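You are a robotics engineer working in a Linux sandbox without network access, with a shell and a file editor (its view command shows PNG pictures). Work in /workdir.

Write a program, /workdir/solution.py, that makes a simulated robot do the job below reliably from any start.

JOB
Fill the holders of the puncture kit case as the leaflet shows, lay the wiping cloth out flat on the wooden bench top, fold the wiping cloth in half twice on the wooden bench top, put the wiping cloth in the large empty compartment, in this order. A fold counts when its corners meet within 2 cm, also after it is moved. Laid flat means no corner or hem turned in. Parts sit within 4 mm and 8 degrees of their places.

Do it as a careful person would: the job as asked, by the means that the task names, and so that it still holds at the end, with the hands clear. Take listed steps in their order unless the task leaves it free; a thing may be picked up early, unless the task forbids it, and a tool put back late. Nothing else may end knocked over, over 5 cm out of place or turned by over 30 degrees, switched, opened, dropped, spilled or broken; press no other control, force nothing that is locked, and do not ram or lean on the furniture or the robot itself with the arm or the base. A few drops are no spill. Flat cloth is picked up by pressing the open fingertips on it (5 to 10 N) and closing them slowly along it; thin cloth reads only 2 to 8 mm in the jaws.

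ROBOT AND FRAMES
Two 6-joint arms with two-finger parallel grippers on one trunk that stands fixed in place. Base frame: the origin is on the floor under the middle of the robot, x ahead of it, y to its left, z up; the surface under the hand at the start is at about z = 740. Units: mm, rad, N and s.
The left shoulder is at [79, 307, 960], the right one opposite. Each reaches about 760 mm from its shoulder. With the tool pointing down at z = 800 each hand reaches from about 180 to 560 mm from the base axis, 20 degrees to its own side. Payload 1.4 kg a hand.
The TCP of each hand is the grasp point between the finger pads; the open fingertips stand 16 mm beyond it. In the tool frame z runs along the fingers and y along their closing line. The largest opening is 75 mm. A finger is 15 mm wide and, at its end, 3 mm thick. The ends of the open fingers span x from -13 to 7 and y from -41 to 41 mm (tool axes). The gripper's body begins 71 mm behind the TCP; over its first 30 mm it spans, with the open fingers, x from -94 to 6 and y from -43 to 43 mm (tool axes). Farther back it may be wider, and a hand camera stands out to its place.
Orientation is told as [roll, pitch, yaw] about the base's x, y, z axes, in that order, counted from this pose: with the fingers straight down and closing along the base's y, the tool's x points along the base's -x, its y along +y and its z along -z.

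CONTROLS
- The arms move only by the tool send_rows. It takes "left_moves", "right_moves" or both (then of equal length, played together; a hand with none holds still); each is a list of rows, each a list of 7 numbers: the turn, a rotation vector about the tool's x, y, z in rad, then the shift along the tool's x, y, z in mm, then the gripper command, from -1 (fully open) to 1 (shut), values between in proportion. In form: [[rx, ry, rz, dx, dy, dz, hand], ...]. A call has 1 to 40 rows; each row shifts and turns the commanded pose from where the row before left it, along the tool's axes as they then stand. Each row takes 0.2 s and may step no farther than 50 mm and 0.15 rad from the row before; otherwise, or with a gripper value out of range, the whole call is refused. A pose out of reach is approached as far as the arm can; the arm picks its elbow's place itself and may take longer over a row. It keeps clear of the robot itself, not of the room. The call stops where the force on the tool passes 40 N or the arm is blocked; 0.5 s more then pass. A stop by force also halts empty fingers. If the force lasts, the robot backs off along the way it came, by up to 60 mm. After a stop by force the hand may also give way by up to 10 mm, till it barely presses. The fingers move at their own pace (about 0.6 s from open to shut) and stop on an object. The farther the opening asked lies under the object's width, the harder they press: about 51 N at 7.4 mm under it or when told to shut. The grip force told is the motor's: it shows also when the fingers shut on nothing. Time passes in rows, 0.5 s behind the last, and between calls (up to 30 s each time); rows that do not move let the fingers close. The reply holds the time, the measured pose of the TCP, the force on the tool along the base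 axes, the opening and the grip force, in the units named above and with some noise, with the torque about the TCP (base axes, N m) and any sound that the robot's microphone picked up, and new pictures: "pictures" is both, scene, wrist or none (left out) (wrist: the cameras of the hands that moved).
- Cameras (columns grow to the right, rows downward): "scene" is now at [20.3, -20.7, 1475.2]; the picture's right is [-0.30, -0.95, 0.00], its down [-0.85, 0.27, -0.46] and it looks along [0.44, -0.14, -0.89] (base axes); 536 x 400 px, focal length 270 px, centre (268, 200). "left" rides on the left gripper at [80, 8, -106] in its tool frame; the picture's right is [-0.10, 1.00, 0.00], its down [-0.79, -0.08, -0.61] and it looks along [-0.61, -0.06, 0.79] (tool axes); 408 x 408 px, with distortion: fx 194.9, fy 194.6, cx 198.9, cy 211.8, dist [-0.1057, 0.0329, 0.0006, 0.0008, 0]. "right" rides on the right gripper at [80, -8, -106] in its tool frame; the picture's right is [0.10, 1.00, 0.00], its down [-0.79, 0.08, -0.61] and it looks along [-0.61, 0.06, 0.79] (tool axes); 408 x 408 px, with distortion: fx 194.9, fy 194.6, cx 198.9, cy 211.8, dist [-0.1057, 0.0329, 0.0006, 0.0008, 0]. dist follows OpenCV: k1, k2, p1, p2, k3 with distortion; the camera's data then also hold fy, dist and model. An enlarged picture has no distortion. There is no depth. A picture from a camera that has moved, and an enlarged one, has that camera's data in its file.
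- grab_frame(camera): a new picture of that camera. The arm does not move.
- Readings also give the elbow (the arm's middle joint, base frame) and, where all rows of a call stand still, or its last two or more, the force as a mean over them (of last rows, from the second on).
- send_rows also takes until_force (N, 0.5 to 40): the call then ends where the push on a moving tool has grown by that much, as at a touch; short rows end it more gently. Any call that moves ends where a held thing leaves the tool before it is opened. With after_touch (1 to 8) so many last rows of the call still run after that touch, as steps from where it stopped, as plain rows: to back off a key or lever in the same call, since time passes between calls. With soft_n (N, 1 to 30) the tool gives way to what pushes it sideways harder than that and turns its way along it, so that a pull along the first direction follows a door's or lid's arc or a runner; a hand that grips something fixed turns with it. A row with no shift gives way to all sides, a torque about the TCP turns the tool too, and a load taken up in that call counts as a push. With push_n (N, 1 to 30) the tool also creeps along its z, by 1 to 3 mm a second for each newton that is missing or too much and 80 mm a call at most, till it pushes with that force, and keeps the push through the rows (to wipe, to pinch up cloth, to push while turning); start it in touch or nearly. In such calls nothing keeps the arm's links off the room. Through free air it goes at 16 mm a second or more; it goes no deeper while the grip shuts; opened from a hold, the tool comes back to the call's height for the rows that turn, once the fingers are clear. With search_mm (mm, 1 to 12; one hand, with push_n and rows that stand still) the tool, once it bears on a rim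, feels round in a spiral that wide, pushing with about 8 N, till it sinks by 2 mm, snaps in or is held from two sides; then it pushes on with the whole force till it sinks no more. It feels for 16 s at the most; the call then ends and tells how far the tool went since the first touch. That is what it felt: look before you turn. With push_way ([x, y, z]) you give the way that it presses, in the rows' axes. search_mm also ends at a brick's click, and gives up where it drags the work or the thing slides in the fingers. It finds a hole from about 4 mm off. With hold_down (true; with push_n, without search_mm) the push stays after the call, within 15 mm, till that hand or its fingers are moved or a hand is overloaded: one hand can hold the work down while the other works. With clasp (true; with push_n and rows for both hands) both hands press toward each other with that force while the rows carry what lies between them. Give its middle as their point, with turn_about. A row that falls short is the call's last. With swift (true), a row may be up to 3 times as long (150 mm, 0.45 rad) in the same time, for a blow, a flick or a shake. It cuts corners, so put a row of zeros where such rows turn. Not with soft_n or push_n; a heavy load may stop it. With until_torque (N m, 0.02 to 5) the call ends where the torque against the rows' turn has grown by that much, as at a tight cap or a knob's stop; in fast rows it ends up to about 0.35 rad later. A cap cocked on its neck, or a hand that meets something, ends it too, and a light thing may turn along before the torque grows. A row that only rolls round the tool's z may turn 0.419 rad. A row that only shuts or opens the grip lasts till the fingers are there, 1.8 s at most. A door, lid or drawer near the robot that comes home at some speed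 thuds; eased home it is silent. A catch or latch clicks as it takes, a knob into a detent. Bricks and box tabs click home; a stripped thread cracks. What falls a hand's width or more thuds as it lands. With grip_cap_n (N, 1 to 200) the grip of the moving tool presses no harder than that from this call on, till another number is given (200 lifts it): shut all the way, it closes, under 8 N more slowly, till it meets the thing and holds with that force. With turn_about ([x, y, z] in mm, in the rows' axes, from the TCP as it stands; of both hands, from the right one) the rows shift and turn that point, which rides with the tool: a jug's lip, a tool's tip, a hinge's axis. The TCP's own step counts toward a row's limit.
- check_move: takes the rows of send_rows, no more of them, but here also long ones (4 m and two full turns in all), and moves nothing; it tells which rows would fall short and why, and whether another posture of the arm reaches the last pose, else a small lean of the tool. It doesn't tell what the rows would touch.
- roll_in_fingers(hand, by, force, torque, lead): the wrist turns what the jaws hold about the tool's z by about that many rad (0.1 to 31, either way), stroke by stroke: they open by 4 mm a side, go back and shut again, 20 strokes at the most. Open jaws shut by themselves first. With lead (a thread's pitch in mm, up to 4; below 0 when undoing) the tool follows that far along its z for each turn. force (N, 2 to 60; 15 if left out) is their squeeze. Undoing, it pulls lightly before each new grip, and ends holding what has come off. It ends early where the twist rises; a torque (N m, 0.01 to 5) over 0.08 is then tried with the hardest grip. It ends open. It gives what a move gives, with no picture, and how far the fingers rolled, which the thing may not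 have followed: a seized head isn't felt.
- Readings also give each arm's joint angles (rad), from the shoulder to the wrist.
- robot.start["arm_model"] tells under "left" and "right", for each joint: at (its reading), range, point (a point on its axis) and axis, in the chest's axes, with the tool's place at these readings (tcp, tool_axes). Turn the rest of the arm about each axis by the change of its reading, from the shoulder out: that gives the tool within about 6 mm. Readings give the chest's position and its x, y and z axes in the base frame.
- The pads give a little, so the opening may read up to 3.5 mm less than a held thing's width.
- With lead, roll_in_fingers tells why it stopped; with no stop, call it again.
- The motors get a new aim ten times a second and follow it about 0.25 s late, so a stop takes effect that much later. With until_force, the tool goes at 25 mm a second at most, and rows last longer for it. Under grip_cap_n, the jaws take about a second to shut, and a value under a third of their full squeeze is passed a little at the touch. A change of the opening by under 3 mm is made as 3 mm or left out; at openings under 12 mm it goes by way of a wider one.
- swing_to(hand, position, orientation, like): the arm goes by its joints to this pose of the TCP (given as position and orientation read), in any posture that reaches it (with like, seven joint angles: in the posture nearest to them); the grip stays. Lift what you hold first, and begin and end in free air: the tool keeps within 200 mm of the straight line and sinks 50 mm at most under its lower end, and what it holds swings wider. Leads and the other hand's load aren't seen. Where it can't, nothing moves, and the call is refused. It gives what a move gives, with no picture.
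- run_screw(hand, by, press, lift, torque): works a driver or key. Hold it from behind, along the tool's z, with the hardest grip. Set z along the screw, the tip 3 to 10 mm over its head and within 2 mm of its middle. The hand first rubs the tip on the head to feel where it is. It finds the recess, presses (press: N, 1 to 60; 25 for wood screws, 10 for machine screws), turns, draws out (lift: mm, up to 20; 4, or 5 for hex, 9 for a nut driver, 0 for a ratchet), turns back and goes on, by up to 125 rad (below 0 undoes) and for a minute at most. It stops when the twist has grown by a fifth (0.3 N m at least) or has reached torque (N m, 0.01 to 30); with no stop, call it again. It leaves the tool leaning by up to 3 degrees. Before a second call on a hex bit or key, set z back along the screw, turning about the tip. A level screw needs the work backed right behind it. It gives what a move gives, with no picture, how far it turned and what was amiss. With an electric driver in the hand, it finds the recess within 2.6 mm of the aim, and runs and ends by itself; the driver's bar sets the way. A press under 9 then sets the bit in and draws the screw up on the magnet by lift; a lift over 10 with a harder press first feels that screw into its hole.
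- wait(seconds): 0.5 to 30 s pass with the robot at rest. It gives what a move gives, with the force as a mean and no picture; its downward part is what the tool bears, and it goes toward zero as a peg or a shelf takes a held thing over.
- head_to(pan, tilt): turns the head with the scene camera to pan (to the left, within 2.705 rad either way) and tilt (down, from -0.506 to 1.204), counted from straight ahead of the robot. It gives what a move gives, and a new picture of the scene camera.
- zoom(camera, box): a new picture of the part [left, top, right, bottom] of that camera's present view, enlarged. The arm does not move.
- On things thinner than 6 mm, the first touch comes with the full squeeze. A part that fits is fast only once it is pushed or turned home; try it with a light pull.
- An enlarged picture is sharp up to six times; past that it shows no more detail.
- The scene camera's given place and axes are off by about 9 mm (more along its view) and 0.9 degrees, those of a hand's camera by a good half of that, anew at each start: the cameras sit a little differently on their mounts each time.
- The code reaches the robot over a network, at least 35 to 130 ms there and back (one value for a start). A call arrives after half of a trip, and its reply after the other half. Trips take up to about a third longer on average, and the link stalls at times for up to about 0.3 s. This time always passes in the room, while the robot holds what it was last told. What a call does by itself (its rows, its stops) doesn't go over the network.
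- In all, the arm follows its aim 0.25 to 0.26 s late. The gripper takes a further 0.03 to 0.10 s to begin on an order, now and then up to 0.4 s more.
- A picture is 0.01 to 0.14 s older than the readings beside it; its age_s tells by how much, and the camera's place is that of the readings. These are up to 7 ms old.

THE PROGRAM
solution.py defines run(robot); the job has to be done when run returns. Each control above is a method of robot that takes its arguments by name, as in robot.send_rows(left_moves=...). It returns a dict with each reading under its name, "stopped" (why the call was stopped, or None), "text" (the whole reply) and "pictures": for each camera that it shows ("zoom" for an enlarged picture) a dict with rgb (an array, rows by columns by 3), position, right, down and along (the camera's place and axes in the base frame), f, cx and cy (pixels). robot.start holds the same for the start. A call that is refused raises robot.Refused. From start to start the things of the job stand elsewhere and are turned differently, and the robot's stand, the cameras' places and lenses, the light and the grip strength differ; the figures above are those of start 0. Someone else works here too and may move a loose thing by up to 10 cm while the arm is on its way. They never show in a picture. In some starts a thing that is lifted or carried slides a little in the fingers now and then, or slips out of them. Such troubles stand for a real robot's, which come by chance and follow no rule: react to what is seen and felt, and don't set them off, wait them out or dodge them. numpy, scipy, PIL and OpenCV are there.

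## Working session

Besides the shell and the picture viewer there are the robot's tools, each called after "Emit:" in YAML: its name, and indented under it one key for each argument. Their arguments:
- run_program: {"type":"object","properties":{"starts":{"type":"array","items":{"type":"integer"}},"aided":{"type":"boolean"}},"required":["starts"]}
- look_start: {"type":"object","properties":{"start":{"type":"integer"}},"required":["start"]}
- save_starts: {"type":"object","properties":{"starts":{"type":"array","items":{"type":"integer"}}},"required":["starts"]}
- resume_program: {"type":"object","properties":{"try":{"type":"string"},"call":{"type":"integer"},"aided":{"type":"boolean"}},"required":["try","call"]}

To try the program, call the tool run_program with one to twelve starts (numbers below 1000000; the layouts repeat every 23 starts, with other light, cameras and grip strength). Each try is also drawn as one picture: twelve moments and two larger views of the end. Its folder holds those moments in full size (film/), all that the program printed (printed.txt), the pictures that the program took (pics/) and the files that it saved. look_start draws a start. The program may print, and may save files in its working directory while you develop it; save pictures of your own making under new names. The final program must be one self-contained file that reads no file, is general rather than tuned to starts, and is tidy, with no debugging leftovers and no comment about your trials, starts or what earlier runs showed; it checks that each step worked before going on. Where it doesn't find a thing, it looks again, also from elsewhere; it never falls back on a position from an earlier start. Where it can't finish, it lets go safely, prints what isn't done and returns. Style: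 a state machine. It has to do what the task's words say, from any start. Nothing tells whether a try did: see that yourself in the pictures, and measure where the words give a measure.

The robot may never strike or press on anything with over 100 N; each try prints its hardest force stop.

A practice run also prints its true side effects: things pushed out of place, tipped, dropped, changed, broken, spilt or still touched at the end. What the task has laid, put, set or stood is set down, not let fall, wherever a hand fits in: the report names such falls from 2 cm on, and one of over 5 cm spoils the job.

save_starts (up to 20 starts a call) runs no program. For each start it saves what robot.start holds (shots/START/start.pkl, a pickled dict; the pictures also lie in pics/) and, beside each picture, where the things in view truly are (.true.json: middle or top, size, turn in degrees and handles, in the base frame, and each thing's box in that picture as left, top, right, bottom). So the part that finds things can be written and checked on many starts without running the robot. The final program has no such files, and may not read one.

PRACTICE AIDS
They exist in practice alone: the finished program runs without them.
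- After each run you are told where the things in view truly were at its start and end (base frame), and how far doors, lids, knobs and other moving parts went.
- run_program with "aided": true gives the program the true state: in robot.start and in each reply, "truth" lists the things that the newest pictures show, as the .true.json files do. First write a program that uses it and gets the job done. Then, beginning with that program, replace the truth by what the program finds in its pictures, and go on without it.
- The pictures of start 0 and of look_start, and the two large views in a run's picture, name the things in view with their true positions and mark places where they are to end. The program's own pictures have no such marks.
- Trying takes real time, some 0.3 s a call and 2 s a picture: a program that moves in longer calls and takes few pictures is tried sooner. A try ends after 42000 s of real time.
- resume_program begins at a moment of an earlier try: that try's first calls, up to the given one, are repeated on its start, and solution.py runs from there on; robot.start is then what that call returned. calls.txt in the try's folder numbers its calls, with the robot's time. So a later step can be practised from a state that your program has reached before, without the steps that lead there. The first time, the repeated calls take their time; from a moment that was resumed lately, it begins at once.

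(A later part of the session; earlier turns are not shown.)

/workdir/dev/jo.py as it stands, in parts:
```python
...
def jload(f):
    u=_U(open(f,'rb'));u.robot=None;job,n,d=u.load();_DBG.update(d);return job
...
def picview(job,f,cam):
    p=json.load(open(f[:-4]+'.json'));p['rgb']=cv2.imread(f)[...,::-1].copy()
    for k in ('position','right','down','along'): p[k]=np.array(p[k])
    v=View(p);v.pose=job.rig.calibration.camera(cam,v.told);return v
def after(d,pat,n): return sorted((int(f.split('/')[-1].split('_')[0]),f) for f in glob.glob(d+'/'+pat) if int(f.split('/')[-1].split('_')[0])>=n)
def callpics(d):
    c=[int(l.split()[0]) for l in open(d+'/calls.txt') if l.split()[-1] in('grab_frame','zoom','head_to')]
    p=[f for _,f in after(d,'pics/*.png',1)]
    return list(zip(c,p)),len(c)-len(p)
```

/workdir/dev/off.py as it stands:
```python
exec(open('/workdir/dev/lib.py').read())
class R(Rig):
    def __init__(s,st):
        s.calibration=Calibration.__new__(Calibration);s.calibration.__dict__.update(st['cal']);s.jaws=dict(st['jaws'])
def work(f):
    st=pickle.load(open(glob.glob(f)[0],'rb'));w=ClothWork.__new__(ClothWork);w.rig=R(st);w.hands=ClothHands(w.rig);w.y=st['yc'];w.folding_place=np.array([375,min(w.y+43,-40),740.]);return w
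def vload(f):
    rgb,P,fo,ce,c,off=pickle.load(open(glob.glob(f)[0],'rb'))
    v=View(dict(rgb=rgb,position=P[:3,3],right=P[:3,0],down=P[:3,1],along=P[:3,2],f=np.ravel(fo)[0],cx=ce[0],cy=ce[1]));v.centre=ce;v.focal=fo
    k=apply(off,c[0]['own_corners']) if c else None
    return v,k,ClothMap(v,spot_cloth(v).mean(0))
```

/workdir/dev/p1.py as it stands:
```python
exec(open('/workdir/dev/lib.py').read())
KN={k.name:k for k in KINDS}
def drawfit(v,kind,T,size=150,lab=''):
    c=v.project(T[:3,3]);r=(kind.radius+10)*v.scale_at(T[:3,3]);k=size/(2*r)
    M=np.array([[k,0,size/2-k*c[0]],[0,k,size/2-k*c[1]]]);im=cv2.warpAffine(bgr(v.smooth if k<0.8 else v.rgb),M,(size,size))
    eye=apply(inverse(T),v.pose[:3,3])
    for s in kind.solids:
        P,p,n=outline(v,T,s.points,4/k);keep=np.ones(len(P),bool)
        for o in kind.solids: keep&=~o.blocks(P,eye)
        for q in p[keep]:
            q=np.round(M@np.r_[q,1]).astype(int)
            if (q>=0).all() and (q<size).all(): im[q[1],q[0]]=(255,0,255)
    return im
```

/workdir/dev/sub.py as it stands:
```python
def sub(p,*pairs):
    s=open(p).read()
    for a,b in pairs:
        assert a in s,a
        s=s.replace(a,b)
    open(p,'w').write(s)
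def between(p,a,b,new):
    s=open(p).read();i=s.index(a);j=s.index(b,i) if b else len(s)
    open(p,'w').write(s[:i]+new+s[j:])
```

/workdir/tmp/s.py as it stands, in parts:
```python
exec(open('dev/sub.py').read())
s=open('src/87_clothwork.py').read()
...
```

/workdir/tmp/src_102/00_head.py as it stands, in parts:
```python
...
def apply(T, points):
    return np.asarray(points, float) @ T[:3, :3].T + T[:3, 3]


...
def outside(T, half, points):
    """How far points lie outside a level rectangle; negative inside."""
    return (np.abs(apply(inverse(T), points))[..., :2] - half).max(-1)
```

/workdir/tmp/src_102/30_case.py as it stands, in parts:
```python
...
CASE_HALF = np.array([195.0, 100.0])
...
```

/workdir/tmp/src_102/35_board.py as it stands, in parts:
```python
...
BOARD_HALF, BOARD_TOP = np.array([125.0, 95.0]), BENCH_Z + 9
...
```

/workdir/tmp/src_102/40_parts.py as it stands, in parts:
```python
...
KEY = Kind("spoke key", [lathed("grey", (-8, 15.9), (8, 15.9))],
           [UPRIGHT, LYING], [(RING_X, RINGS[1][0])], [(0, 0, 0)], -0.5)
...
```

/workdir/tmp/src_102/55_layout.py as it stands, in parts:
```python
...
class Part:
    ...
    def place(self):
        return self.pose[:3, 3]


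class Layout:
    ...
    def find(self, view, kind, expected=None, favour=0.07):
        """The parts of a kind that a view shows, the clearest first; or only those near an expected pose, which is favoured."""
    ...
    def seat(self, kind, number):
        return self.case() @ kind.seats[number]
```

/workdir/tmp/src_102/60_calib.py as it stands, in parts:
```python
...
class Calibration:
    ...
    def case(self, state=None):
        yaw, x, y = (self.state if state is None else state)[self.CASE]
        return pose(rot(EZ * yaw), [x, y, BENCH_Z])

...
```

```bash
cd /workdir && cat src/83*.py
```

```text
class Filler:
    """Finds the parts and seats them in their holders."""
    SQUEEZE, LOOSE, PRESS = 25.0, 12.0, 2.8

    def __init__(self, rig, bench):
        self.rig, self.bench, self.layout = rig, bench, Layout(rig.calibration)
        self.seated = set()  # of (kind, number of the holder)
        self.attempts = Counter()
        self.doubted = []  # parts that were seen but could not be picked
        self.holder = self.part = self.grasp = None

    # Looking

    def survey(self):
        """Measure the case, the parts, the board and the cloth with the scene camera."""
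        rig, layout = self.rig, self.layout
        rig.park(*HANDS)
        self.bench.check_case()
        covered = spot_cloth(rig.turn_head(*HEAD_POSES[0]))
        layout.cloth = np.zeros((0, 3)) if covered is None else covered
        case = layout.case()[:3, 3]
        views = [rig.zoom_on([370, case[1] + aside, BENCH_Z], 215) for aside in (330, 20)] + [self.bench.view_holders()]
        layout.parts = self._parts_in(views)
        loose = [part.place for part in layout.parts if outside(layout.case(), CASE_HALF, part.place) > 0]
        near = np.mean(loose or [[320, case[1] + 280, 0]], 0) if layout.board is None else layout.board[:3, 3]
        board = spot_board(views[0], near)
        if board is not None:
            moved = layout.board is None or np.linalg.norm(board[:3, 3] - near) > 6
            layout.board = board
            if moved:
                layout.parts = self._parts_in(views)
        if layout.board is None:
            raise Setback("the parts board was not found")
        seen = self._see_case(views[2], layout.case())
        self.seated = {holder for holder in self.seated if self._sits(views[2], seen, holder, 4.2) is True}
        trace("survey", [(p.kind.name[-3:], int(p.place[0]), int(p.place[1]), round(p.score, 2)) for p in layout.parts], board is None)

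    def _parts_in(self, views, known=()):
        parts = []
        for kind in KINDS:
            own = [part for part in known if part.kind is kind]
            for part in sorted((p for view in views for p in self.layout.find(view, kind)), key=lambda p: -p.score):
                if all(np.linalg.norm(apply(p.pose, p.kind.cloud) - part.place, axis=1).min() > 0.35 * kind.width
                       for p in own + parts):
                    own.append(part)
            parts += sorted(own, key=lambda p: self._doubts(p) - p.score)[:len(kind.seats)]
        return parts

    def _doubts(self, part):
        return sum(p.kind is part.kind and np.linalg.norm(p.place - part.place) < 15 for p in self.doubted)

    def _part_in(self, holder):
        seat = self.layout.seat(*holder)[:3, 3]
        return next((p for p in self.layout.parts if p.kind is holder[0] and np.linalg.norm(p.place - seat) < 16), None)

    def _sits(self, view, case, holder, limit):
        """Whether a part appears level and within so many mm of its seat; None if it cannot be made out."""
        kind, number = holder
        seat = case @ kind.seats[number]
        found = self.layout.find(view, kind, seat, 0.25 if holder in self.seated else 0.07)
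        trace_fit("check", view, kind, found[0].pose if found else seat)
        if not found:
            trace("CHECK", kind.name, limit, "unseen", true_part(kind, number))
            return None
        T = found[0].pose
        moves = apply(turned_about(seat, -kind.turn_onto(T, seat), seat[:3, 3]), kind.corners) - apply(seat, kind.corners)
        sight = unit(seat[:3, 3] - view.pose[:3, 3])
        shift, sway = (np.linalg.norm(np.cross(m, sight), axis=-1).max() for m in (T[:3, 3] - seat[:3, 3], moves))
        trace("CHECK", kind.name, limit, found[0].score, shift, sway, true_part(kind, number))
        if kind is KEY:  # its dark side can pass for a part of its top
            shift *= 0.65
        if self.attempts[holder] < 3:
            sway *= {LEVER: 2.2, KEY: 1.6}.get(kind, 1)
        return bool(max(shift, sway) < limit)

    def _other_views(self):
        """Views of what the deck hides from the scene camera, and of the rest of the bench."""
        rig, y = self.rig, self.layout.board[1, 3]
        for aside in (70, -70, 210, -210):
            hand = "left" if y + aside > -30 else "right"
            rig.park(other(hand))
            rig.jaws[hand] = 75.0
            rig.travel(hand, tool_pose([275, y + aside, 850], 0.0, -0.35), rest=1)
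            yield rig.look(hand)
        rig.park(*HANDS)
        for pan, tilt in HEAD_POSES:
            wide = rig.turn_head(pan, tilt)
            for corner in product((0, 0.275, 0.55), (0.1, 0.35)):
                yield rig.zoom("scene", np.r_[corner, np.add(corner, 0.45)] * np.tile(wide.size, 2))

    def empty(self):
        return [(kind, k) for kind in KINDS for k in range(len(kind.seats)) if (kind, k) not in self.seated]

    def choose(self):
        """Take on the next empty holder and a part for it; False if all are filled."""
        empty = self.empty()
        if not empty:
            return False
        kind, views = empty[0][0], self._other_views()
        for looks, view in enumerate(chain([None], views)):
            if view is not None:
                self.layout.parts = self._parts_in([view], self.layout.parts)
            placed = [self._part_in(holder) for holder in self.seated]
            free = [part for part in self.layout.parts if part.kind is kind and part not in placed]
            sure = [part for part in free if part.score > kind.doubtful and not self._doubts(part)]
            if sure and (looks >= 2 or self.seated or len(self.layout.parts) == len(empty)) or free and looks >= 4:
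                break
        if not free:
            raise Setback(f"no {kind.name} was found")
        pairs = product([holder for holder in empty if holder[0] is kind], sure or free)
        self.holder, self.part = min(pairs, key=lambda pair: self._awkwardness(*pair) + 4 * self._doubts(pair[1]))
        return True

    def _awkwardness(self, holder, part):
        if self._part_in(holder):
            return -1 if self._part_in(holder) is part else 9
        return np.linalg.norm(part.kind.turn_onto(part.pose, self.layout.seat(*holder)))

    def _planner(self):
        return Planner(self.rig, self.layout, self.part, self.layout.seat(*self.holder), self.holds())

    def _in_sight(self, hand, T):
        """A pose of a hand, moved ahead until the deck is out of its camera's way."""
        for _ in range(2):
            T = self.rig.leaned(hand, self.rig.off_deck(hand, shifted(T, EX * max(190 - apply(T, CAMERA)[0], 0))), 0.05)
        return T

    def _look_at_part(self, hand, T):
        """Measure the part anew from about this pose of a hand."""
        rig, part = self.rig, self.part
        T = self._in_sight(hand, T)
        while hand_clearance(T, 75.0, self.layout.clutter()) < 10:
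            T = self._in_sight(hand, rig.raised(hand, T, T[2, 3] + 5))
        rig.park(other(hand))
        rig.jaws[hand] = 75.0
        rig.travel(hand, T, 835.0, rest=1)
        view = rig.zoom_on(apply(part.pose, part.kind.corners), 28, hand)
        found = self.layout.find(view, part.kind, part.pose)
        trace_fit("look", view, part.kind, found[0].pose if found else part.pose)
        least = part.kind.doubtful - 0.08 * (self._doubts(part) - 1)
        if not found or found[0].score < least + 0.1 * (np.linalg.norm(found[0].place - part.place) > 20):
            raise Setback(f"the {part.kind.name} is not where it was seen")
        trace("look", part.kind.name, found[0].score, found[0].place - part.place, part.kind.turn_onto(found[0].pose, part.pose), np.linalg.norm(part.kind.lean(found[0].pose)))
        part.pose = found[0].pose
        return unit(part.place - view.pose[:3, 3])

    def _look_from_aside(self):
        """A lever shows only from the side which end is its tip."""
        part = self.part
        for _ in range(2):
            options = []
            for hand, yaw, tilt in product(HANDS, np.radians(np.arange(0, 360, 20)), (0.15, 0.3, 0.45, 0.6)):
                T = self._in_sight(hand, tool_pose(part.place, yaw, tilt) @ pose(UPRIGHT, [-12, 0, -65]))
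                profile = abs(unit(part.place - apply(T, CAMERA)) @ part.pose[:3, 1])
                options.append((tilt - 4 * min(profile, 0.6) + 10 * max(0.25 - self.rig.margin(hand, T, 10), 0), hand, T))
            if abs(self._look_at_part(*min(options, key=by_first)[1:]) @ part.pose[:3, 1]) > 0.35:
                return

    # Picking

    def pick(self):
        """Grip the chosen part, lift it and see how it is held."""
        rig, part, grasp = self.rig, self.part, None
        self.doubted.append(copy(part))
        if part.kind is LEVER:
            self._look_from_aside()
        for _ in range(4):
            before, grasp = grasp, self._best_grasp(grasp)
            if before and before.hand == grasp.hand and self._change(before, grasp) < 1:
                break
            self._look_at_part(grasp.hand, shifted(grasp.tool, EZ * 35))
        hand, tool, width = grasp.hand, grasp.tool, np.ptp(apply(grasp.hold, part.kind.corners)[:, 1])
        trace("GRASP", part.kind.name, hand, grasp.cost, "yaw", heading(-tool[:3, 0]), "tilt", -tool[2, 0], "sway", tool[2, 1])
        rig.jaws[hand] = width + np.clip(hand_clearance(tool, width, self.layout.clutter(part)), 7, 14)
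        rig.go({hand: [rig.raised(hand, tool, rig.at(hand)[2, 3])]}, 80, rest=1)
        rig.go({hand: [rig.above(hand, tool, 25)]}, 80, rest=1)
        rig.ease(hand, shifted(tool, EZ * 5), 2.0, 12.0)
        rig.ease(hand, tool, 0.7, 3.0)
        rig.set_jaws(hand, 0.0, loaded=True, grip_cap_n=self.SQUEEZE)
        hold = inverse(rig.at(hand)) @ tool @ grasp.hold
        hold[1, 3] = 0
        if abs(hold[2, 1]) < 0.1:
            hold = turned_about(hold, turn_between(hold[:3, 1], EY * np.sign(hold[1, 1])), hold[:3, 3])
        self.grasp = grasp._replace(hold=hold)
        trace("gripped", rig.width(hand), width, rig.at(hand)[:3, 3] - tool[:3, 3])
        if not min(width, part.kind.width) - 6 < rig.width(hand) < width + 3.5:
            raise Setback(f"the {part.kind.name} was not gripped")
        self.doubted.pop()
        lifted = rig.above(hand, tool, 25)
        rig.go({hand: [lifted]}, 70)
        if apply(lifted, CAMERA)[0] < 185:
            self._carry(self._in_sight(hand, shifted(lifted, EZ * 25)), 0)

    @staticmethod
    def _change(before, grasp):
        return np.linalg.norm(step_between(before.tool, grasp.tool) / ([0.45] * 3 + [20] * 3))

    def _best_grasp(self, before):
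        """The best grasp, with a liking for the one chosen before."""
        grasps = self._planner().first_grasps()
        if not grasps:
            raise Setback(f"there is no way to grip the {self.part.kind.name}")
        if before:
            grasps.sort(key=lambda g: g.cost + 0.5 * min(self._change(before, g) + 2 * (g.hand != before.hand), 2))
        return grasps[0]

    def holds(self):
        return self.grasp is not None and self.rig.width(self.grasp.hand) > 6

    def _see_hold(self, margin=20):
        """Measure how the part sits in the fingers; gives the view."""
        rig, kind, (_, hand, _, hold) = self.rig, self.part.kind, self.grasp
        if not self.holds():
            raise Setback(f"the {kind.name} slipped from the fingers")
        tool = rig.at(hand)
        view = rig.zoom_on(apply(tool @ hold, kind.corners), margin, hand)
        to_part = np.kron(np.eye(2), hold[:3, :3].T)
        info = to_part @ spread_info([0.012, 0.012, 0.02], [1.2, 0.6, 0.8]) @ to_part.T
        fits = [fit_part(view, kind, tool @ hold, info, CLOSE[1:]), (tool @ hold, kind.doubtful + 0.05)]
        for turn, along, out in product((0, -0.35, 0.35), (0, -9, 9), (0, 7)):
            slid = tool @ shifted(turned_about(hold, EY * turn, TIPS), [along, 0, out])
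            T, score = fit_part(view, kind, slid, info / 60, CLOSE)
            fits.append((T, score - 0.12))
            if fits[0][1] > kind.doubtful + 0.12:
                break
        T, score = max(fits, key=itemgetter(1))
        trace("hold", score, fits[0][1], (inverse(tool) @ T)[:3, 3] - hold[:3, 3], np.linalg.norm(kind.turn_onto(T, tool @ hold)) * 57, rig.width(hand))
        trace_fit("hold", view, kind, T)
        self.grasp = self.grasp._replace(hold=inverse(tool) @ T)
        return view

    # Placing

    def _carry(self, tool, rise):
        """Bring the part so many mm over a pose of the hand, no higher than what lies on the way demands."""
        rig, (_, hand, _, hold) = self.rig, self.grasp
        target = rig.above(hand, tool, rise)
        things = np.r_[self.layout.clutter(self.part), self.layout.walls()]
        tree, load, start = cKDTree(things), apply(hold, self.part.kind.cloud), rig.at(hand)
        for height in np.arange(BENCH_Z + 50, BENCH_Z + 140, 10):
            ends = [rig.raised(hand, T, height) for T in (start, target)]
            path = ends[:1] + rig.route(hand, ends[1], 0.0, ends[0])
            passed = [stepped(a, step_between(a, b) * share) for a, b in zip(path, path[1:]) for share in np.arange(8) / 7]
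            if all(min(hand_clearance(T, rig.width(hand), things), tree.query(apply(T, load))[0].min()) > 12 for T in passed):
                break
        rig.go({hand: path + [target]}, 120, rest=1)

    def place(self):
        """Seat the held part, or else set it down where it can be gripped better."""
        self._see_hold()
        planner = self._planner()
        seating = planner.seating(self.grasp)
        ways = planner.detours([self.grasp._replace(cost=0)]) if seating.cost > 3 else []
        trace("PLACE", seating.cost, ways and ways[0][0])
        if ways and ways[0][0] < 1.5 * seating.cost:
            self._carry(ways[0][2].tool, 25)
            self._set_down(ways[0][2].tool)
        elif np.isfinite(seating.cost):
            self._carry(seating.tool, 30)
            self._seat(seating.tool)
        else:
            raise Setback(f"the {self.part.kind.name} cannot be placed as it is held")

    def _set_down(self, tool):
        hand = self.grasp.hand
        self.rig.move({hand: [shifted(tool, EZ * 5), pressing(hand, tool, 2.0)]}, 40, loaded=True)
        self._release(12.0)

    def _release(self, play):
        rig, hand = self.rig, self.grasp.hand
        here = rig.at(hand)
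        rig.move({hand: [here]}, 40, loaded=True)
        rig.work_jaws(max(rig.width(hand), self.part.kind.width) + play, {hand: here})
        self.grasp = None
        rig.move({hand: [rig.above(hand, here, rise) for rise in (15, 35)]}, 70, rest=1)

    def put_back(self):
        """Set down whatever part is held, where it was taken."""
        if self.holds():
            if np.linalg.norm(self.rig.at(self.grasp.hand)[:2, 3] - self.grasp.tool[:2, 3]) > 10:
                self._carry(self.grasp.tool, 25)
            self._set_down(self.grasp.tool)
        elif self.grasp is not None:
            self._release(12.0)

    def _without_parts(self, view):
        view = copy(view)
        view.clear = view.clear.copy()
        view.hide([apply(part.pose, part.kind.corners) for part in self.layout.parts], 2)
        return view

    def _see_case(self, view, guess):
        """The case's pose in a close view."""
        view = self._without_parts(view)
        T, _, share = fit_case_widely(view, guess, 0.015, enough=0.6)
        trace("case", share, step_between(guess, T) * [57, 57, 57, 1, 1, 1], level=2)
        trace_case(view, T)
        return T if share > 0.3 else guess

    def _aim(self, case):
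        """The case's pose as the hand's camera shows it, and the pose of the hand that seats the part."""
        view, (kind, number) = self._see_hold(45), self.holder
        tool = self.rig.at(self.grasp.hand)
        T = self.part.pose = tool @ self.grasp.hold
        case = self._see_case(view, case)
        seat = case @ kind.seats[number]
        axis = 2 if kind.is_round else 0
        return case, shifted(turned_about(tool, turn_between(T[:3, axis], seat[:3, axis]), T[:3, 3]), seat[:3, 3] - T[:3, 3])

    def _seat(self, target):
        rig, hand, (kind, number) = self.rig, self.grasp.hand, self.holder
        known = self.layout.case()
        self.part.pose = rig.at(hand) @ self.grasp.hold
        view = self._without_parts(rig.look(hand))
        case = self.bench.sight_case(hand, view, least=0.35)
        if case is None:
            rig.calibration.move_case(known)
            case = self.bench.sight_case(hand, view, 0.06, 0.5)
        if case is None or np.linalg.norm((case @ inverse(known) @ target - target)[:3, 3]) > 25:
            raise Setback("the case is not where it was seen")
        target = case @ inverse(known) @ target
        for vigour in (2.4, 3.2):
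            rig.move({hand: [shifted(target, EZ * 13)]}, 60, rest=1)
            case, target = self._aim(case)
            entry = shifted(target, -2 * (kind is CARTRIDGE) * case[:3, 0])  # a round end finds its own way in
            rig.ease(hand, shifted(entry, EZ * 3), 0.5, 2.0)
            trace_seat(self, "over", case, target)
            rig.move({hand: [pressing(hand, entry, self.PRESS)]}, 30, rest=1, loaded=True)
            trace("SEAT", kind.name, int(vigour), rig.at(hand)[:3, 3] - target[:3, 3])
            trace_seat(self, "pressed", case, target)
            self._jiggle(hand, entry, vigour, -case[:3, 0])
            trace("SEARCHED", rig.at(hand)[:3, 3] - target[:3, 3])
            trace_seat(self, "stirred", case, target)
            off = rig.at(hand)[:3, 3] - target[:3, 3]
            if off[2] < 2.5 and np.linalg.norm(off[:2]) < 3.8:
                break
        self._release(6.0)
        rig.calibration.unsettle_case()
        self.attempts[self.holder] += 1
        self.part.pose = case @ kind.seats[number]
        view = self._look_back(hand, target)
        limit = min(3.1 + 0.4 * self.attempts[self.holder], 4.2)
        if off[2] > 5.5 or self._sits(view, self._see_case(view, case), self.holder, limit) is False:
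            raise Setback(f"the {kind.name} does not sit in its holder")
        self.seated.add(self.holder)

    def _jiggle(self, hand, tool, force, rearward):
        """Press the part down and work it to and fro, so that it slips off a holder's wall into its seat."""
        across = level(heading(tool[:3, 1]))
        along = np.cross(EZ, across) * np.sign(np.cross(EZ, across) @ rearward)
        path = []
        for step in range(1, 37):
            swell = force * min(0.6 + step / 40, 1, (36 - step) / 6)
            aside = swell * (along * np.sin(step * np.pi / 8) + 0.4 * across * np.sin(step * 1.3))
            turn = 0.015 * swell * (EZ * np.sin(step) + across * np.sin(step * 1.7))
            T = turned_about(pressing(hand, tool, self.PRESS, aside), turn, apply(tool, TIPS))
            path.append(self.rig.off_deck(hand, T, self.rig.width(hand), 5))
        squeeze = self.LOOSE if self.part.kind is LEVER else self.SQUEEZE  # a lever has to pivot in the fingers
        self.rig.move({hand: path}, 60, rest=1, loaded=True, grip_cap_n=squeeze)

    def _look_back(self, hand, tool):
        """A view of the part that was let go at this pose of the hand."""
        rig = self.rig
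        above = rig.raised(hand, tool, tool[2, 3] + 50 + 15 * (self.part.kind is GLUE))
        ahead = self._in_sight(hand, shifted(above, unit(above[:3, 0] * [-1, -1, 0]) * 35))
        rig.go({hand: [ahead if rig.margin(hand, ahead) > 0.05 else self._in_sight(hand, above)]})
        rig.set_jaws(hand, 75.0, 2)
        return rig.zoom_on(apply(self.part.pose, self.part.kind.corners), 45, hand)
```

```bash
cd /workdir && cat src/55*.py src/80*.py src/90*.py
```

```text
# ----------------------------------------------------------------------------- what lies where

class Part:
    def __init__(self, kind, T, score=1.0):
        self.kind, self.pose, self.score = kind, T, score

    @property
    def place(self):
        return self.pose[:3, 3]


class Layout:
    """The things on the bench, as far as they have been seen."""

    def __init__(self, calibration):
        self.case = calibration.case
        self.board, self.parts, self.cloth = None, [], np.zeros((0, 3))

    def ground(self, points):
        """The height of the bench, the board or the case's floor under points."""
        heights = BENCH_Z + CASE_FLOOR * (outside(self.case(), CASE_HALF, points) < 0)
        if self.board is None:
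            return heights
        return np.where(outside(self.board, BOARD_HALF, points) < 0, BOARD_TOP, heights)

    def on_pegs(self, points):
        """Whether any point is on the pegs between which the board holds cartridges."""
        return cKDTree(apply(self.board, BOARD_PEGS)[:, :2]).query(points[:, :2])[0].min() < 5

    def walls(self):
        return apply(self.case(), CASE_TOPS)

    def clutter(self, but=None):
        """Points on the loose things."""
        return np.concatenate([self.cloth[::4] + EZ * 12] + [apply(p.pose, p.kind.cloud) for p in self.parts if p is not but])

    def is_flat_under(self, kind, T):
        if self.board is None or cKDTree(self.walls()[:, :2]).query(apply(T, kind.cloud)[:, :2])[0].min() < 5:
            return False
        return self.ground(T[:3, 3] + circle(12, 0, 8)).min() >= self.ground(apply(T, kind.cloud)).max()

    def find(self, view, kind, expected=None, favour=0.07):
        """The parts of a kind that a view shows, the clearest first; or only those near an expected pose, which is favoured."""
        found = []
        for pixel in blobs(view, kind, BENCH_Z + 18):
            spots = np.array([view.on_level(pixel, BENCH_Z + height) for height in (18, 55 if kind is GLUE else 18)])
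            if 140 < spots[0, 0] < 720 and (expected is None or np.linalg.norm(spots - expected[:3, 3], axis=1).min() < 35):
                fits = [part for T in guesses(view, kind, pixel, self.ground) for part in self._fit(view, kind, T)]
                found += sorted(fits, key=lambda part: part.score)[-1:]
        if expected is not None:
            found += self._fit(view, kind, expected, favour)
        trace("fits", kind.name, np.array([p.score for p in found]), level=2)
        found = sorted((part for part in found if part.score > 0.42), key=lambda part: -part.score)
        return [part for k, part in enumerate(found)
                if all(np.linalg.norm(part.place - p.place) > 0.9 * kind.width for p in found[:k])]

    def _fit(self, view, kind, T, favour=0.0):
        """Fits from a guess; the farther one leans, the less it is believed."""
        slant, rolls = 0.08 if kind is CARTRIDGE else 0.03, (0,)
        if not self.is_flat_under(kind, T):
            slant, rolls = 0.45, (0,) if kind.is_round or favour else (0, -0.6, 0.6)
        info, reaches = resting_info(T, slant, 5 + 10 * slant), CLOSE if favour else WIDE
        fits = [fit_part(view, kind, T @ pose(rot(EX * roll), 0), info, reaches) for roll in rolls]
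        return [Part(kind, S, score * (1 + favour - 0.1 * np.linalg.norm(kind.lean(S)))) for S, score in fits]

    def seat(self, kind, number):
        return self.case() @ kind.seats[number]

# ----------------------------------------------------------------------------- the job

HEAD_POSES = ((0.0, 1.1), (-0.4, 1.0), (0.4, 1.0))


class Bench:
    """Finds the case with the scene camera and calibrates the arms on it."""

    def __init__(self, rig):
        self.rig, self.calibration = rig, rig.calibration

    def find_case(self):
        """Search the bench for the case and measure its pose anew."""
        for pan, tilt in HEAD_POSES:
            rough = spot_case(self.rig.turn_head(pan, tilt))
            if rough is None:
                continue
            view = self.rig.zoom_on(apply(rough, CASE_SHELL), 25)
            fits = [fit_case(view, T, T, ANY_SLANT, (20, 12, 8, 6)) for T in (rough, rough @ pose(rot(EZ * np.pi), 0))]
            T, info, share = fit_case_widely(view, max(fits, key=itemgetter(2))[0], 0.01, ANY_SLANT)
            trace("find_case", [f[2] for f in fits], share)
            if share > 0.3:
                self.calibration.move_case(T)
                if self.calibration.see_case("scene", view, T, info):
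                    return
        raise Setback("the case was not found")

    def check_case(self):
        """Make sure that the case is where it was, or find it."""
        if self.sight_case("scene", self.rig.zoom_on(apply(self.calibration.case(), CASE_SHELL), 25), 0.005) is None:
            self.find_case()

    def view_holders(self):
        return self.rig.zoom_on(apply(self.calibration.case(), [-95, 0, 0]), 120)

    def sight_case(self, camera, view, turn=0.02, least=0.26, slant=SLANT):
        """Fit the case in a view and learn from it; gives its pose there, or None.

        A fit has to find the least share of the walls, or half of that if it confirms what is known.
        """
        known = self.calibration.case()
        T, info, share = fit_case_widely(view, known, turn, slant)
        confirms = np.linalg.norm(apply(T, CASE_RIM) - apply(known, CASE_RIM), axis=1).max() < 5
        ok = share * (1 + confirms) > least and self.calibration.see_case(camera, view, T, info)
        trace("sight", camera, share, self.calibration.surprise, step_between(self.calibration.case(), T) * [57, 57, 57, 1, 1, 1])
        return T if ok else None

    def calibrate(self, hand):
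        """Look at the case from poses spread over the hand's work space."""
        rig, views, learnt = self.rig, [], 0
        rig.jaws[hand] = 75.0
        for target in self._viewpoints(hand):
            rig.travel(hand, target, 850.0, 240.0, rest=1)
            views.append(rig.look(hand))
            learnt += self.sight_case(hand, views[-1], 0.08, 0.5, ANY_SLANT) is not None
        tips = find_fingertips(views, self.calibration.mounts[hand], rig.width(hand))
        trace("mount before", self.calibration.state[Calibration.ARM[hand]][12:18])
        if learnt < 4 or tips is None or not self.calibration.see_fingertips(hand, views[0], tips, rig.width(hand)):
            raise Setback(f"the {hand} arm could not be calibrated")
        trace("mount after", self.calibration.state[Calibration.ARM[hand]], self.calibration.surprise)

    def _viewpoints(self, hand, x=SLOT_X):
        holders = apply(self.calibration.case(), [x, 0, 0])
        toward = bearing(hand, holders)
        wishes = [(0.0, 0.0, 930, 30), (0.9, 0.0, 880, 60), (1.5, 0.3, 860, 20), (0.3, 0.45, 870, 150),
                  (0.0, -0.2, 850, -40), (-0.7, 0.1, 870, 110), (-1.4, 0.25, 870, 40)]
        for roll, tilt, z, back in wishes:
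            for retreat in np.arange(0, 1.01, 0.05):
                yaw = toward + roll * (1 - 0.8 * retreat)
                point = holders - rot(EZ * yaw) @ EX * back - rot(EZ * toward) @ EX * 300 * retreat
                T = tool_pose([max(point[0], 270), point[1], z], yaw, tilt + 0.5 * retreat, toward)
                if self.rig.margin(hand, T) > 0.08:
                    yield T
                    break

    def slide_case(self, goal):
        """Push the case over the bench by a side wall, until it is about at a pose."""
        rig, hand = self.rig, "right"
        for _ in range(4):
            case = self.calibration.case()
            step = step_between(case, goal)
            trace("slide step", step)
            if np.linalg.norm(step[3:]) < 20 and abs(step[2]) < 0.2:
                return
            grip = self._wall_grip(hand, case, goal)
            rig.jaws[hand] = 18.0
            rig.travel(hand, shifted(grip, EZ * 45), 850.0, rest=1)
            seen = self.sight_case(hand, rig.look(hand))
            if seen is None:
                self.refind_case(hand)
                continue
            grip = seen @ inverse(case) @ grip
            rig.go({hand: [grip]}, 70)
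            rig.set_jaws(hand, 0.0, grip_cap_n=200)
            start, end = rig.at(hand), goal @ inverse(case) @ grip
            rig.move({hand: [end]}, 80, loaded=True)
            trailing = end[:3, 3] - rig.at(hand)[:3, 3]
            rig.move({hand: [shifted(end, np.clip(trailing, -45, 45) * [1, 1, 0])]}, 80, loaded=True)
            trace("slid", rig.width(hand), rig.force(hand))
            self.calibration.move_case(rig.at(hand) @ inverse(start) @ case)
            rig.work_jaws(18.0, {hand: rig.at(hand)})
            self.refind_case(hand)
        raise Setback("the case did not slide into place")

    def _wall_grip(self, hand, case, goal):
        """A grip beside the holders, as upright as may be and in line with the case's middle and its way."""
        yaw, way = heading(case[:3, 0] * np.sign(case[0, 0])), unit(step_between(case, goal)[3:])
        options = [(tilt + abs(np.cross([x + 10, y, 0], way)[2]) / 150, tilt, [x, y, 23])
                   for tilt, x, y in product(np.arange(0.0, 0.72, 0.06), (-22, -44, SLOT_X), (-98, 98))]
        for _, tilt, place in sorted(options):
            grip = tool_pose(apply(case, place), yaw, tilt)
            if min(self.rig.margin(hand, T, 15) for T in (shifted(grip, EZ * 45), goal @ inverse(case) @ grip)) > 0.12:
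                return grip
        raise Setback("the case is out of reach")

    def view_from_above(self, hand, x):
        """A hand's view of the case, from over a place on its long axis."""
        self.rig.travel(hand, next(self._viewpoints(hand, x)), 850.0, rest=1)
        return self.rig.look(hand)

    def refind_case(self, hand):
        """Measure the case's pose from above with a hand, or else search for it."""
        if self.sight_case(hand, self.view_from_above(hand, 0), 0.06) is None:
            self.rig.park(*HANDS)
            self.check_case()


class Job:
    """The state machine. A state is a method that does a step, checks it and gives the next state, or None at the end."""
    STEPS = ("filling the holders", "laying the cloth flat", "the first fold", "the second fold", "stowing the cloth")
    SETBACKS = 12  # that a state may have
    VISITS = {"spread": 40, "reopen": 3, "fold_twice": 12, "stow": 12, "settle": 8, "survey": 70}

    def __init__(self, robot):
        self.rig = Rig(robot)
        self.bench = Bench(self.rig)
        self.filler = Filler(self.rig, self.bench)
        self.cloth = None
        self.home = None  # of the case, while it is slid away from there
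        self.uncalibrated = list(HANDS)
        self.done = 0  # of the steps
        self.visits, self.setbacks = Counter(), Counter()

    def run(self, state=None):
        state = state or self.find_case
        while state is not None and self._within_patience(state.__name__):
            trace_state(self, state)
            self.visits[state.__name__] += 1
            try:
                state = state()
            except (Setback, self.rig.robot.Refused) as setback:
                trace("SETBACK", setback)
                self.setbacks[state.__name__] += 1
                self._let_go()
                state = {self.calibrate: self.find_case, self.pick: self.survey, self.place: self.survey,
                         self.fold_once: self.spread, self.fold_twice: self.inspect, self.stow: self.settle,
                         self.settle: self.inspect}.get(state, state)
        self._let_go(*HANDS)
        trace_end(self)
        self._report()

    def _within_patience(self, name):
        return self.setbacks[name] <= self.SETBACKS and self.visits[name] < self.VISITS.get(name, np.inf)

    def _let_go(self, *parked):
        """Set down whatever is held, and park some hands."""
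        for _ in range(3):
            with suppress(Setback, self.rig.robot.Refused):
                self.filler.put_back()
                if self.cloth:
                    self.cloth.hands.set_down(self.cloth.point(370, -100, 0))
                self.rig.park(*parked)
                return

    def _report(self):
        undone = list(self.STEPS[self.done:])
        if self.done and self.filler.empty():
            undone.insert(0, self.STEPS[0])
        if self.home is not None:
            undone.append("sliding the case back to its place")
        print("Not done: " + "; ".join(undone) + "." if undone else "The kit is packed.")

    def _slide(self, goal):
        if self.home is None:
            self.home = self.rig.calibration.case()
        self.bench.slide_case(goal)

    # The states

    def find_case(self):
        self.rig.park(*HANDS)
        self.bench.find_case()
        self.bench.sight_case("scene", self.bench.view_holders())
        return self.calibrate

    def calibrate(self):
        while self.uncalibrated:
            self.bench.calibrate(self.uncalibrated[0])
            self.rig.park(self.uncalibrated.pop(0))
        return self.survey

    def survey(self):
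        """See which holders are filled: before each part, before the cloth, and at the very end."""
        self.filler.survey()
        if not self.filler.choose():
            self.done = max(self.done, 1)
            return self.make_room if self.done == 1 else None if self.home is None else self.restore
        case = self.rig.calibration.case()
        lack = 265 - apply(case, [[RING_X, y, 0] for y, _ in RINGS])[:, 0].min()
        if lack > 35:  # the holders are too close to the robot for a hand to get at them
            self._slide(shifted(case, EX * lack))
            return self.survey
        return self.pick

    def pick(self):
        self.filler.pick()
        return self.place

    def place(self):
        self.filler.place()
        return self.survey

    def make_room(self):
        """Slide the case out of the only part of the bench that both hands reach."""
        self.cloth = ClothWork(self.rig, self.filler.layout.board)
        case = self.rig.calibration.case()
        self._slide(pose(case[:3, :3], [400, self.cloth.y - 380 - 150 * abs(case[1, 0]), BENCH_Z]))
        return self.spread

    def spread(self):
        self.done = 2 if self.cloth.spread() else 1
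        return self.fold_once if self.done == 2 else self.spread

    def fold_once(self):
        self.cloth.fold_once()
        return self.inspect

    def fold_twice(self):
        self.cloth.fold_twice()
        return self.inspect

    def inspect(self):
        """See whether the cloth has the folds that it should have by now."""
        folds = self.cloth.look().folds
        if not folds or folds + 2 < self.done:
            return self.reopen
        self.done = folds + 2
        return self.fold_twice if folds == 1 else self.stow

    def reopen(self):
        self.done = 1
        self._let_go()
        self.cloth.begin(-1)
        return self.spread

    def stow(self):
        self.cloth.stow()
        return self.settle

    def settle(self):
        """See that the cloth lies within the compartment."""
        view = self.bench.view_from_above("right", COMPARTMENT_X)
        case = self.bench.sight_case("right", view)
        if not self.cloth.settle(view, self.rig.calibration.case() if case is None else case, self.visits["settle"]):
            return self.settle
        self.done = 5
        return self.restore

    def restore(self):
        self.bench.slide_case(self.home)
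        self.home = None
        return self.survey


def run(robot):
    Job(robot).run()
```

```bash
cd /workdir && ls runs | tail -30 | tr '\n' ' '; cat dev/jo.py dev/p2.py; grep -n "def outside" -A6 src/*.py; grep -n "survey\|SETBACK" runs/100*start101/printed.txt | cut -c1-260 | sed -n 1,60p
```

```text
100_start106 100_start109 100_start110 100_start111 100_start112 100_start113 100_start114 100_start93 100_start94 100_start97 101_start115 101_start116 101_start117 101_start120 101_start124 101_start126 101_start127 101_start129 101_start133 101_start134 101_start136 101_start137 102_start115 102_start116 102_start117 102_start126 102_start127 102_start129 102_start134 102_start137 exec(open('dev/off.py').read())
def jload(f):
    u=_U(open(f,'rb'));u.robot=None;job,n,d=u.load();_DBG.update(d);return job
import json
def picview(job,f,cam):
    p=json.load(open(f[:-4]+'.json'));p['rgb']=cv2.imread(f)[...,::-1].copy()
    for k in ('position','right','down','along'): p[k]=np.array(p[k])
    v=View(p);v.pose=job.rig.calibration.camera(cam,v.told);return v
def after(d,pat,n): return sorted((int(f.split('/')[-1].split('_')[0]),f) for f in glob.glob(d+'/'+pat) if int(f.split('/')[-1].split('_')[0])>=n)
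def callpics(d):
    c=[int(l.split()[0]) for l in open(d+'/calls.txt') if l.split()[-1] in('grab_frame','zoom','head_to')]
    p=[f for _,f in after(d,'pics/*.png',1)]
    return list(zip(c,p)),len(c)-len(p)
exec(open('/workdir/dev/p1.py').read())
trace=lambda *a,**k:0
ims=[];L=[];errs={k.name:[] for k in KINDS}
for s in range(23,46):
    S=survey(s);v=S['board'];lay=Layout(type('C',(),dict(case=lambda:S['case'])));t=S['get']('puncture parts board')[0]
    lay.board=S['off']@pose(rot(EZ*np.radians(t['yaw']+90)),t['centre']);t0=time.time();out=[]
    for kind in KINDS:
        F=lay.find(v,kind)
        for _,t in S['parts']:
            if t['name']!=kind.name: continue
            c=apply(S['off'],t['centre']);m=[p for p in F if np.linalg.norm(p.place-c)<12]
            if not m:
                out.append('MISS %s %d'%(kind.name[-5:],c[0]))
                if c[0]>215: ims.append(drawfit(v,kind,pose(np.eye(3),c),110));L.append(f'{s} miss')
                continue
            p=m[0];F.remove(p);a=np.degrees(wrap(heading(p.pose[:3,2 if kind.is_round else 0])-np.radians(t['yaw']+90)))*(not kind.spins_freely(p.pose));tl=np.degrees(np.linalg.norm(kind.lean(p.pose)))
            errs[kind.name].append([np.linalg.norm((p.place-c)[:2]),p.score])
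            if abs(a)>10 or (abs(tl-t['tilt'])>12 and kind is not CARTRIDGE): out.append('%s yaw %d tilt %d/%d'%(kind.name[-5:],a,tl,t['tilt']))
        for p in F: out.append('FALSE %s %.2f'%(kind.name[-5:],p.score));ims.append(drawfit(v,kind,p.pose,110));L.append(f'{s} false')
    if out: print(s,'%.0fs'%(time.time()-t0),out)
for n,e in errs.items(): print(n,np.percentile(e,[0,50,100],axis=0).T.ravel())
montage(ims[:24],'tmp/m.png',12,1,L)
src/00_head.py:102:def outside(T, half, points):
src/00_head.py-103-    """How far points lie outside a level rectangle; negative inside."""
src/00_head.py-104-    return (np.abs(apply(inverse(T), points))[..., :2] - half).max(-1)
src/00_head.py-105-
42:[39 48s] STATE survey
76:[45 50s] survey [('ver', 381, 0, 0.97), ('ver', 341, 106, 0.84), ('dge', 520, 50, 0.65), ('dge', 357, -45, 0.54), ('tin', 268, -29, 0.87), ('key', 458, -43, 0.45), ('tle', 240, 163, 0.68)] False
155:[89 125s] STATE survey
177:[96 130s] survey [('ver', 324, -213, 0.98), ('ver', 341, 107, 0.84), ('dge', 520, 49, 0.66), ('dge', 357, -45, 0.55), ('tin', 268, -30, 0.87), ('key', 296, -363, 0.43), ('tle', 240, 163, 0.69)] False
277:[150 221s] STATE survey
301:[157 226s] survey [('ver', 324, -213, 0.98), ('ver', 337, -257, 0.98), ('dge', 521, 49, 0.65), ('dge', 357, -45, 0.53), ('tin', 268, -30, 0.87), ('key', 458, -44, 0.45), ('tle', 240, 163, 0.69)] False
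358:[190 284s] STATE survey
382:[197 290s] survey [('ver', 324, -213, 0.98), ('ver', 337, -257, 0.98), ('dge', 300, -119, 0.64), ('dge', 357, -45, 0.54), ('tin', 268, -30, 0.87), ('key', 418, -171, 0.47), ('tle', 240, 163, 0.69)] False
453:[236 354s] STATE survey
479:[243 358s] survey [('ver', 325, -214, 0.98), ('ver', 337, -257, 0.98), ('dge', 349, -302, 0.66), ('dge', 357, -45, 0.55), ('tin', 268, -30, 0.87), ('key', 297, -364, 0.47), ('tle', 241, 163, 0.69)] False
508:[260 397s] STATE survey
534:[267 402s] survey [('ver', 324, -213, 0.98), ('ver', 337, -257, 0.97), ('dge', 349, -302, 0.66), ('dge', 295, -124, 0.63), ('tin', 268, -30, 0.87), ('key', 295, -363, 0.42), ('tle', 241, 163, 0.69)] False
608:[307 468s] STATE survey
636:[314 473s] survey [('ver', 324, -213, 0.98), ('ver', 337, -257, 0.98), ('dge', 360, -347, 0.68), ('dge', 349, -302, 0.66), ('tin', 268, -30, 0.87), ('key', 297, -364, 0.44), ('tle', 241, 163, 0.69)] False
709:[354 539s] STATE survey
739:[361 544s] survey [('ver', 325, -214, 0.98), ('ver', 337, -257, 0.98), ('dge', 360, -347, 0.67), ('dge', 349, -302, 0.67), ('tin', 238, -244, 0.92), ('tle', 241, 163, 0.69)] False
770:[375 589s] SETBACK the spoke key is not where it was seen
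771:[375 589s] STATE survey
801:[382 595s] survey [('ver', 325, -214, 0.98), ('ver', 337, -257, 0.98), ('dge', 349, -302, 0.68), ('dge', 360, -347, 0.67), ('tin', 238, -244, 0.92), ('key', 296, -363, 0.46), ('tle', 241, 163, 0.69)] False
804:[384 607s] SETBACK the spoke key is not where it was seen
805:[384 607s] STATE survey
835:[391 612s] survey [('ver', 325, -214, 0.98), ('ver', 337, -257, 0.98), ('dge', 349, -302, 0.66), ('dge', 360, -347, 0.66), ('tin', 238, -244, 0.92), ('tle', 241, 163, 0.69)] False
866:[405 658s] SETBACK the spoke key is not where it was seen
867:[405 658s] STATE survey
897:[412 664s] survey [('ver', 337, -257, 0.98), ('ver', 325, -214, 0.98), ('dge', 359, -347, 0.68), ('dge', 349, -302, 0.67), ('tin', 238, -244, 0.92), ('tle', 241, 163, 0.69)] False
925:[423 699s] SETBACK there is no way to grip the spoke key
926:[423 699s] STATE survey
956:[430 710s] survey [('ver', 337, -257, 0.98), ('ver', 325, -214, 0.98), ('dge', 349, -302, 0.68), ('dge', 360, -347, 0.68), ('tin', 238, -244, 0.92), ('key', 297, -363, 0.42), ('tle', 241, 163, 0.69)] False
986:[443 750s] SETBACK the spoke key is not where it was seen
987:[443 750s] STATE survey
1017:[450 755s] survey [('ver', 337, -257, 0.98), ('ver', 325, -213, 0.98), ('dge', 360, -347, 0.67), ('dge', 349, -302, 0.66), ('tin', 238, -244, 0.92), ('tle', 241, 163, 0.69)] False
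1047:[463 795s] SETBACK the spoke key is not where it was seen
1048:[463 795s] STATE survey
1078:[470 799s] survey [('ver', 325, -214, 0.98), ('ver', 337, -257, 0.98), ('dge', 360, -347, 0.68), ('dge', 349, -302, 0.66), ('tin', 238, -244, 0.92), ('tle', 241, 163, 0.69)] False
1169:[500 860s] SETBACK the spoke key is not where it was seen
1170:[500 860s] STATE survey
1200:[507 865s] survey [('ver', 323, -213, 0.98), ('ver', 335, -257, 0.98), ('dge', 358, -347, 0.7), ('dge', 347, -302, 0.67), ('tin', 236, -244, 0.92), ('key', 540, -275, 0.5), ('tle', 239, 163, 0.66)] False
1203:[509 881s] SETBACK the spoke key is not where it was seen
1204:[509 881s] STATE survey
1234:[516 886s] survey [('ver', 323, -213, 0.98), ('ver', 335, -257, 0.98), ('dge', 358, -347, 0.68), ('dge', 347, -302, 0.67), ('tin', 236, -244, 0.92), ('key', 456, -44, 0.44), ('tle', 239, 163, 0.66)] False
1262:[527 923s] SETBACK there is no way to grip the spoke key
1263:[527 923s] STATE survey
1293:[534 934s] survey [('ver', 323, -213, 0.98), ('ver', 336, -257, 0.98), ('dge', 358, -347, 0.7), ('dge', 347, -302, 0.67), ('tin', 236, -244, 0.92), ('key', 456, -44, 0.43), ('tle', 239, 163, 0.66)] False
1353:[566 1004s] STATE survey
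1383:[573 1009s] survey [('ver', 323, -214, 0.98), ('ver', 335, -257, 0.97), ('dge', 358, -347, 0.7), ('dge', 347, -302, 0.67), ('tin', 236, -244, 0.91), ('key', 291, -126, 0.72), ('tle', 239, 163, 0.66)] False
1458:[614 1076s] STATE survey
1490:[621 1080s] survey [('ver', 323, -213, 0.98), ('ver', 335, -256, 0.98), ('dge', 358, -347, 0.7), ('dge', 347, -302, 0.69), ('tin', 236, -244, 0.92), ('key', 254, -310, 0.84), ('tle', 239, 163, 0.66)] False
1523:[640 1126s] STATE survey
1555:[647 1131s] survey [('ver', 323, -213, 0.98), ('ver', 335, -256, 0.98), ('dge', 347, -302, 0.71), ('dge', 358, -347, 0.69), ('tin', 236, -244, 0.92), ('key', 254, -310, 0.83)] False
1637:[690 1208s] STATE survey
1671:[697 1213s] survey [('ver', 323, -213, 0.98), ('ver', 336, -257, 0.97), ('dge', 358, -347, 0.69), ('dge', 347, -302, 0.68), ('tin', 237, -244, 0.92), ('key', 254, -310, 0.83), ('tle', 268, -368, 0.58)] False
1892:[878 1484s] STATE survey
1926:[885 1488s] survey [('ver', 320, -215, 0.96), ('ver', 332, -259, 0.95), ('dge', 357, -349, 0.7), ('dge', 344, -304, 0.65), ('tin', 232, -249, 0.91), ('key', 249, -313, 0.66), ('tle', 267, -373, 0.59)] False
```

```bash
cd /workdir && cat > tmp/ed.py <<'E'
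exec(open('dev/sub.py').read())
sub('src/55_layout.py',
('''        found = sorted((part for part in found if part.score > 0.42), key=lambda part: -part.score)
''','''        odds = [1.0 if expected is not None else self._odds(part) for part in found]
        found = [Part(kind, p.pose, p.score * o) for p, o in zip(found, odds) if p.score * max(o, 1) > 0.42]
        found.sort(key=lambda part: -part.score)
'''),
('''    def _fit(self, view, kind, T, favour=0.0):''','''    def _odds(self, part):
        """A part is believed more readily near the board, or in a holder of its own, than elsewhere."""
        if outside(self.case(), CASE_HALF, part.place) < 0:
            seats = apply(self.case(), [seat[:3, 3] for seat in part.kind.seats])
            return 1.0 if np.linalg.norm(seats - part.place, axis=1).min() < 16 else 0.85
        if self.board is None:
            return 1.0
        return np.interp(outside(self.board, BOARD_HALF, part.place), [25, 150], [1.12, 0.85])

    def _fit(self, view, kind, T, favour=0.0):'''))
E
python3 tmp/ed.py; cat dev/off.py | head -30; ls runs/100*start101 | tr '\n' ' ' | cut -c1-1500
```

```text
exec(open('/workdir/dev/lib.py').read())
class R(Rig):
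    def __init__(s,st):
        s.calibration=Calibration.__new__(Calibration);s.calibration.__dict__.update(st['cal']);s.jaws=dict(st['jaws'])
def work(f):
    st=pickle.load(open(glob.glob(f)[0],'rb'));w=ClothWork.__new__(ClothWork);w.rig=R(st);w.hands=ClothHands(w.rig);w.y=st['yc'];w.folding_place=np.array([375,min(w.y+43,-40),740.]);return w
def vload(f):
    rgb,P,fo,ce,c,off=pickle.load(open(glob.glob(f)[0],'rb'))
    v=View(dict(rgb=rgb,position=P[:3,3],right=P[:3,0],down=P[:3,1],along=P[:3,2],f=np.ravel(fo)[0],cx=ce[0],cy=ce[1]));v.centre=ce;v.focal=fo
    k=apply(off,c[0]['own_corners']) if c else None
    return v,k,ClothMap(v,spot_cloth(v).mean(0))
0003_jfind_case.pkl 0009_jcalibrate.pkl 0039_jsurvey.pkl 0045_case.pkl 0047_look.pkl 0050_look.pkl 0064_hold.pkl 0068_case.pkl 0068_hold.pkl 0089_case.pkl 0089_check.pkl 0089_jsurvey.pkl 0096_case.pkl 0096_check.pkl 0098_look.pkl 0101_look.pkl 0124_hold.pkl 0128_case.pkl 0128_hold.pkl 0150_case.pkl 0150_check.pkl 0150_jsurvey.pkl 0157_case.pkl 0157_check.pkl 0159_look.pkl 0184_hold.pkl 0190_jsurvey.pkl 0197_case.pkl 0197_check.pkl 0199_look.pkl 0208_hold.pkl 0212_case.pkl 0212_hold.pkl 0236_case.pkl 0236_check.pkl 0236_jsurvey.pkl 0243_case.pkl 0243_check.pkl 0245_look.pkl 0255_hold.pkl 0260_jsurvey.pkl 0267_case.pkl 0267_check.pkl 0269_look.pkl 0285_hold.pkl 0289_case.pkl 0289_hold.pkl 0307_case.pkl 0307_check.pkl 0307_jsurvey.pkl 0314_case.pkl 0314_check.pkl 0316_look.pkl 0326_hold.pkl 0330_case.pkl 0330_hold.pkl 0354_case.pkl 0354_check.pkl 0354_jsurvey.pkl 0361_case.pkl 0361_check.pkl 0375_jsurvey.pkl 0375_look.pkl 0382_case.pkl 0382_check.pkl 0384_jsurvey.pkl 0384_look.pkl 0391_case.pkl 0391_check.pkl 0405_jsurvey.pkl 0405_look.pkl 0412_case.pkl 0412_check.pkl 0423_jsurvey.pkl 0430_case.pkl 0430_check.pkl 0443_jsurvey.pkl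 0443_look.pkl 0450_case.pkl 0450_check.pkl 0463_jsurvey.pkl 0463_look.pkl 0470_case.pkl 0470_check.pkl 0500_jsurvey.pkl 0500_look.pkl 0507_case.pkl 0507_check.pkl 0509_jsurvey.pkl 0509_look.pkl 0516_case.pkl 0516_check.pkl 0527_jsurvey.pkl 0534_case.pkl 0534_check.pkl 0547_look.pkl 0550_look.pkl 0561_hold.pkl 0566_jsurvey.pkl 0573_case.pkl 0573_check.pk
```

```bash
cd /workdir && cat > tmp/t.py <<'E'
exec(open('dev/jo.py').read())
trace=lambda *a,**k:0
d=glob.glob('runs/100*start101')[0]
cp,dd=callpics(d);print(dd)
for n,f in after(d,'*jsurvey.pkl',354)[:8]:
    job=jload(f)
    ps=[p for c,p in cp if n<c<=n+7][-3:]
    views=[picview(job,p,'scene') for p in ps]
    lay=job.filler.layout
    print(n,[(int(p.place[0]),int(p.place[1]),round(p.score,2)) for v in views for p in lay.find(v,KEY)])
E
time python3 tmp/t.py
```

```text
0
354 [(458, -44, 0.43), (458, -44, 0.43)]
375 [(458, -44, 0.43), (458, -44, 0.43), (296, -364, 0.36)]
384 [(458, -44, 0.43), (458, -44, 0.43), (297, -364, 0.39)]
405 [(458, -44, 0.43), (458, -44, 0.43)]
423 [(458, -44, 0.43), (458, -44, 0.43)]
443 [(458, -44, 0.43), (458, -44, 0.43)]
463 [(458, -44, 0.43), (459, -44, 0.43), (296, -364, 0.39)]
500 [(458, -44, 0.49), (458, -44, 0.49), (296, -364, 0.37)]
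real	0m7.452s
user	0m7.412s
sys	0m0.113s
```

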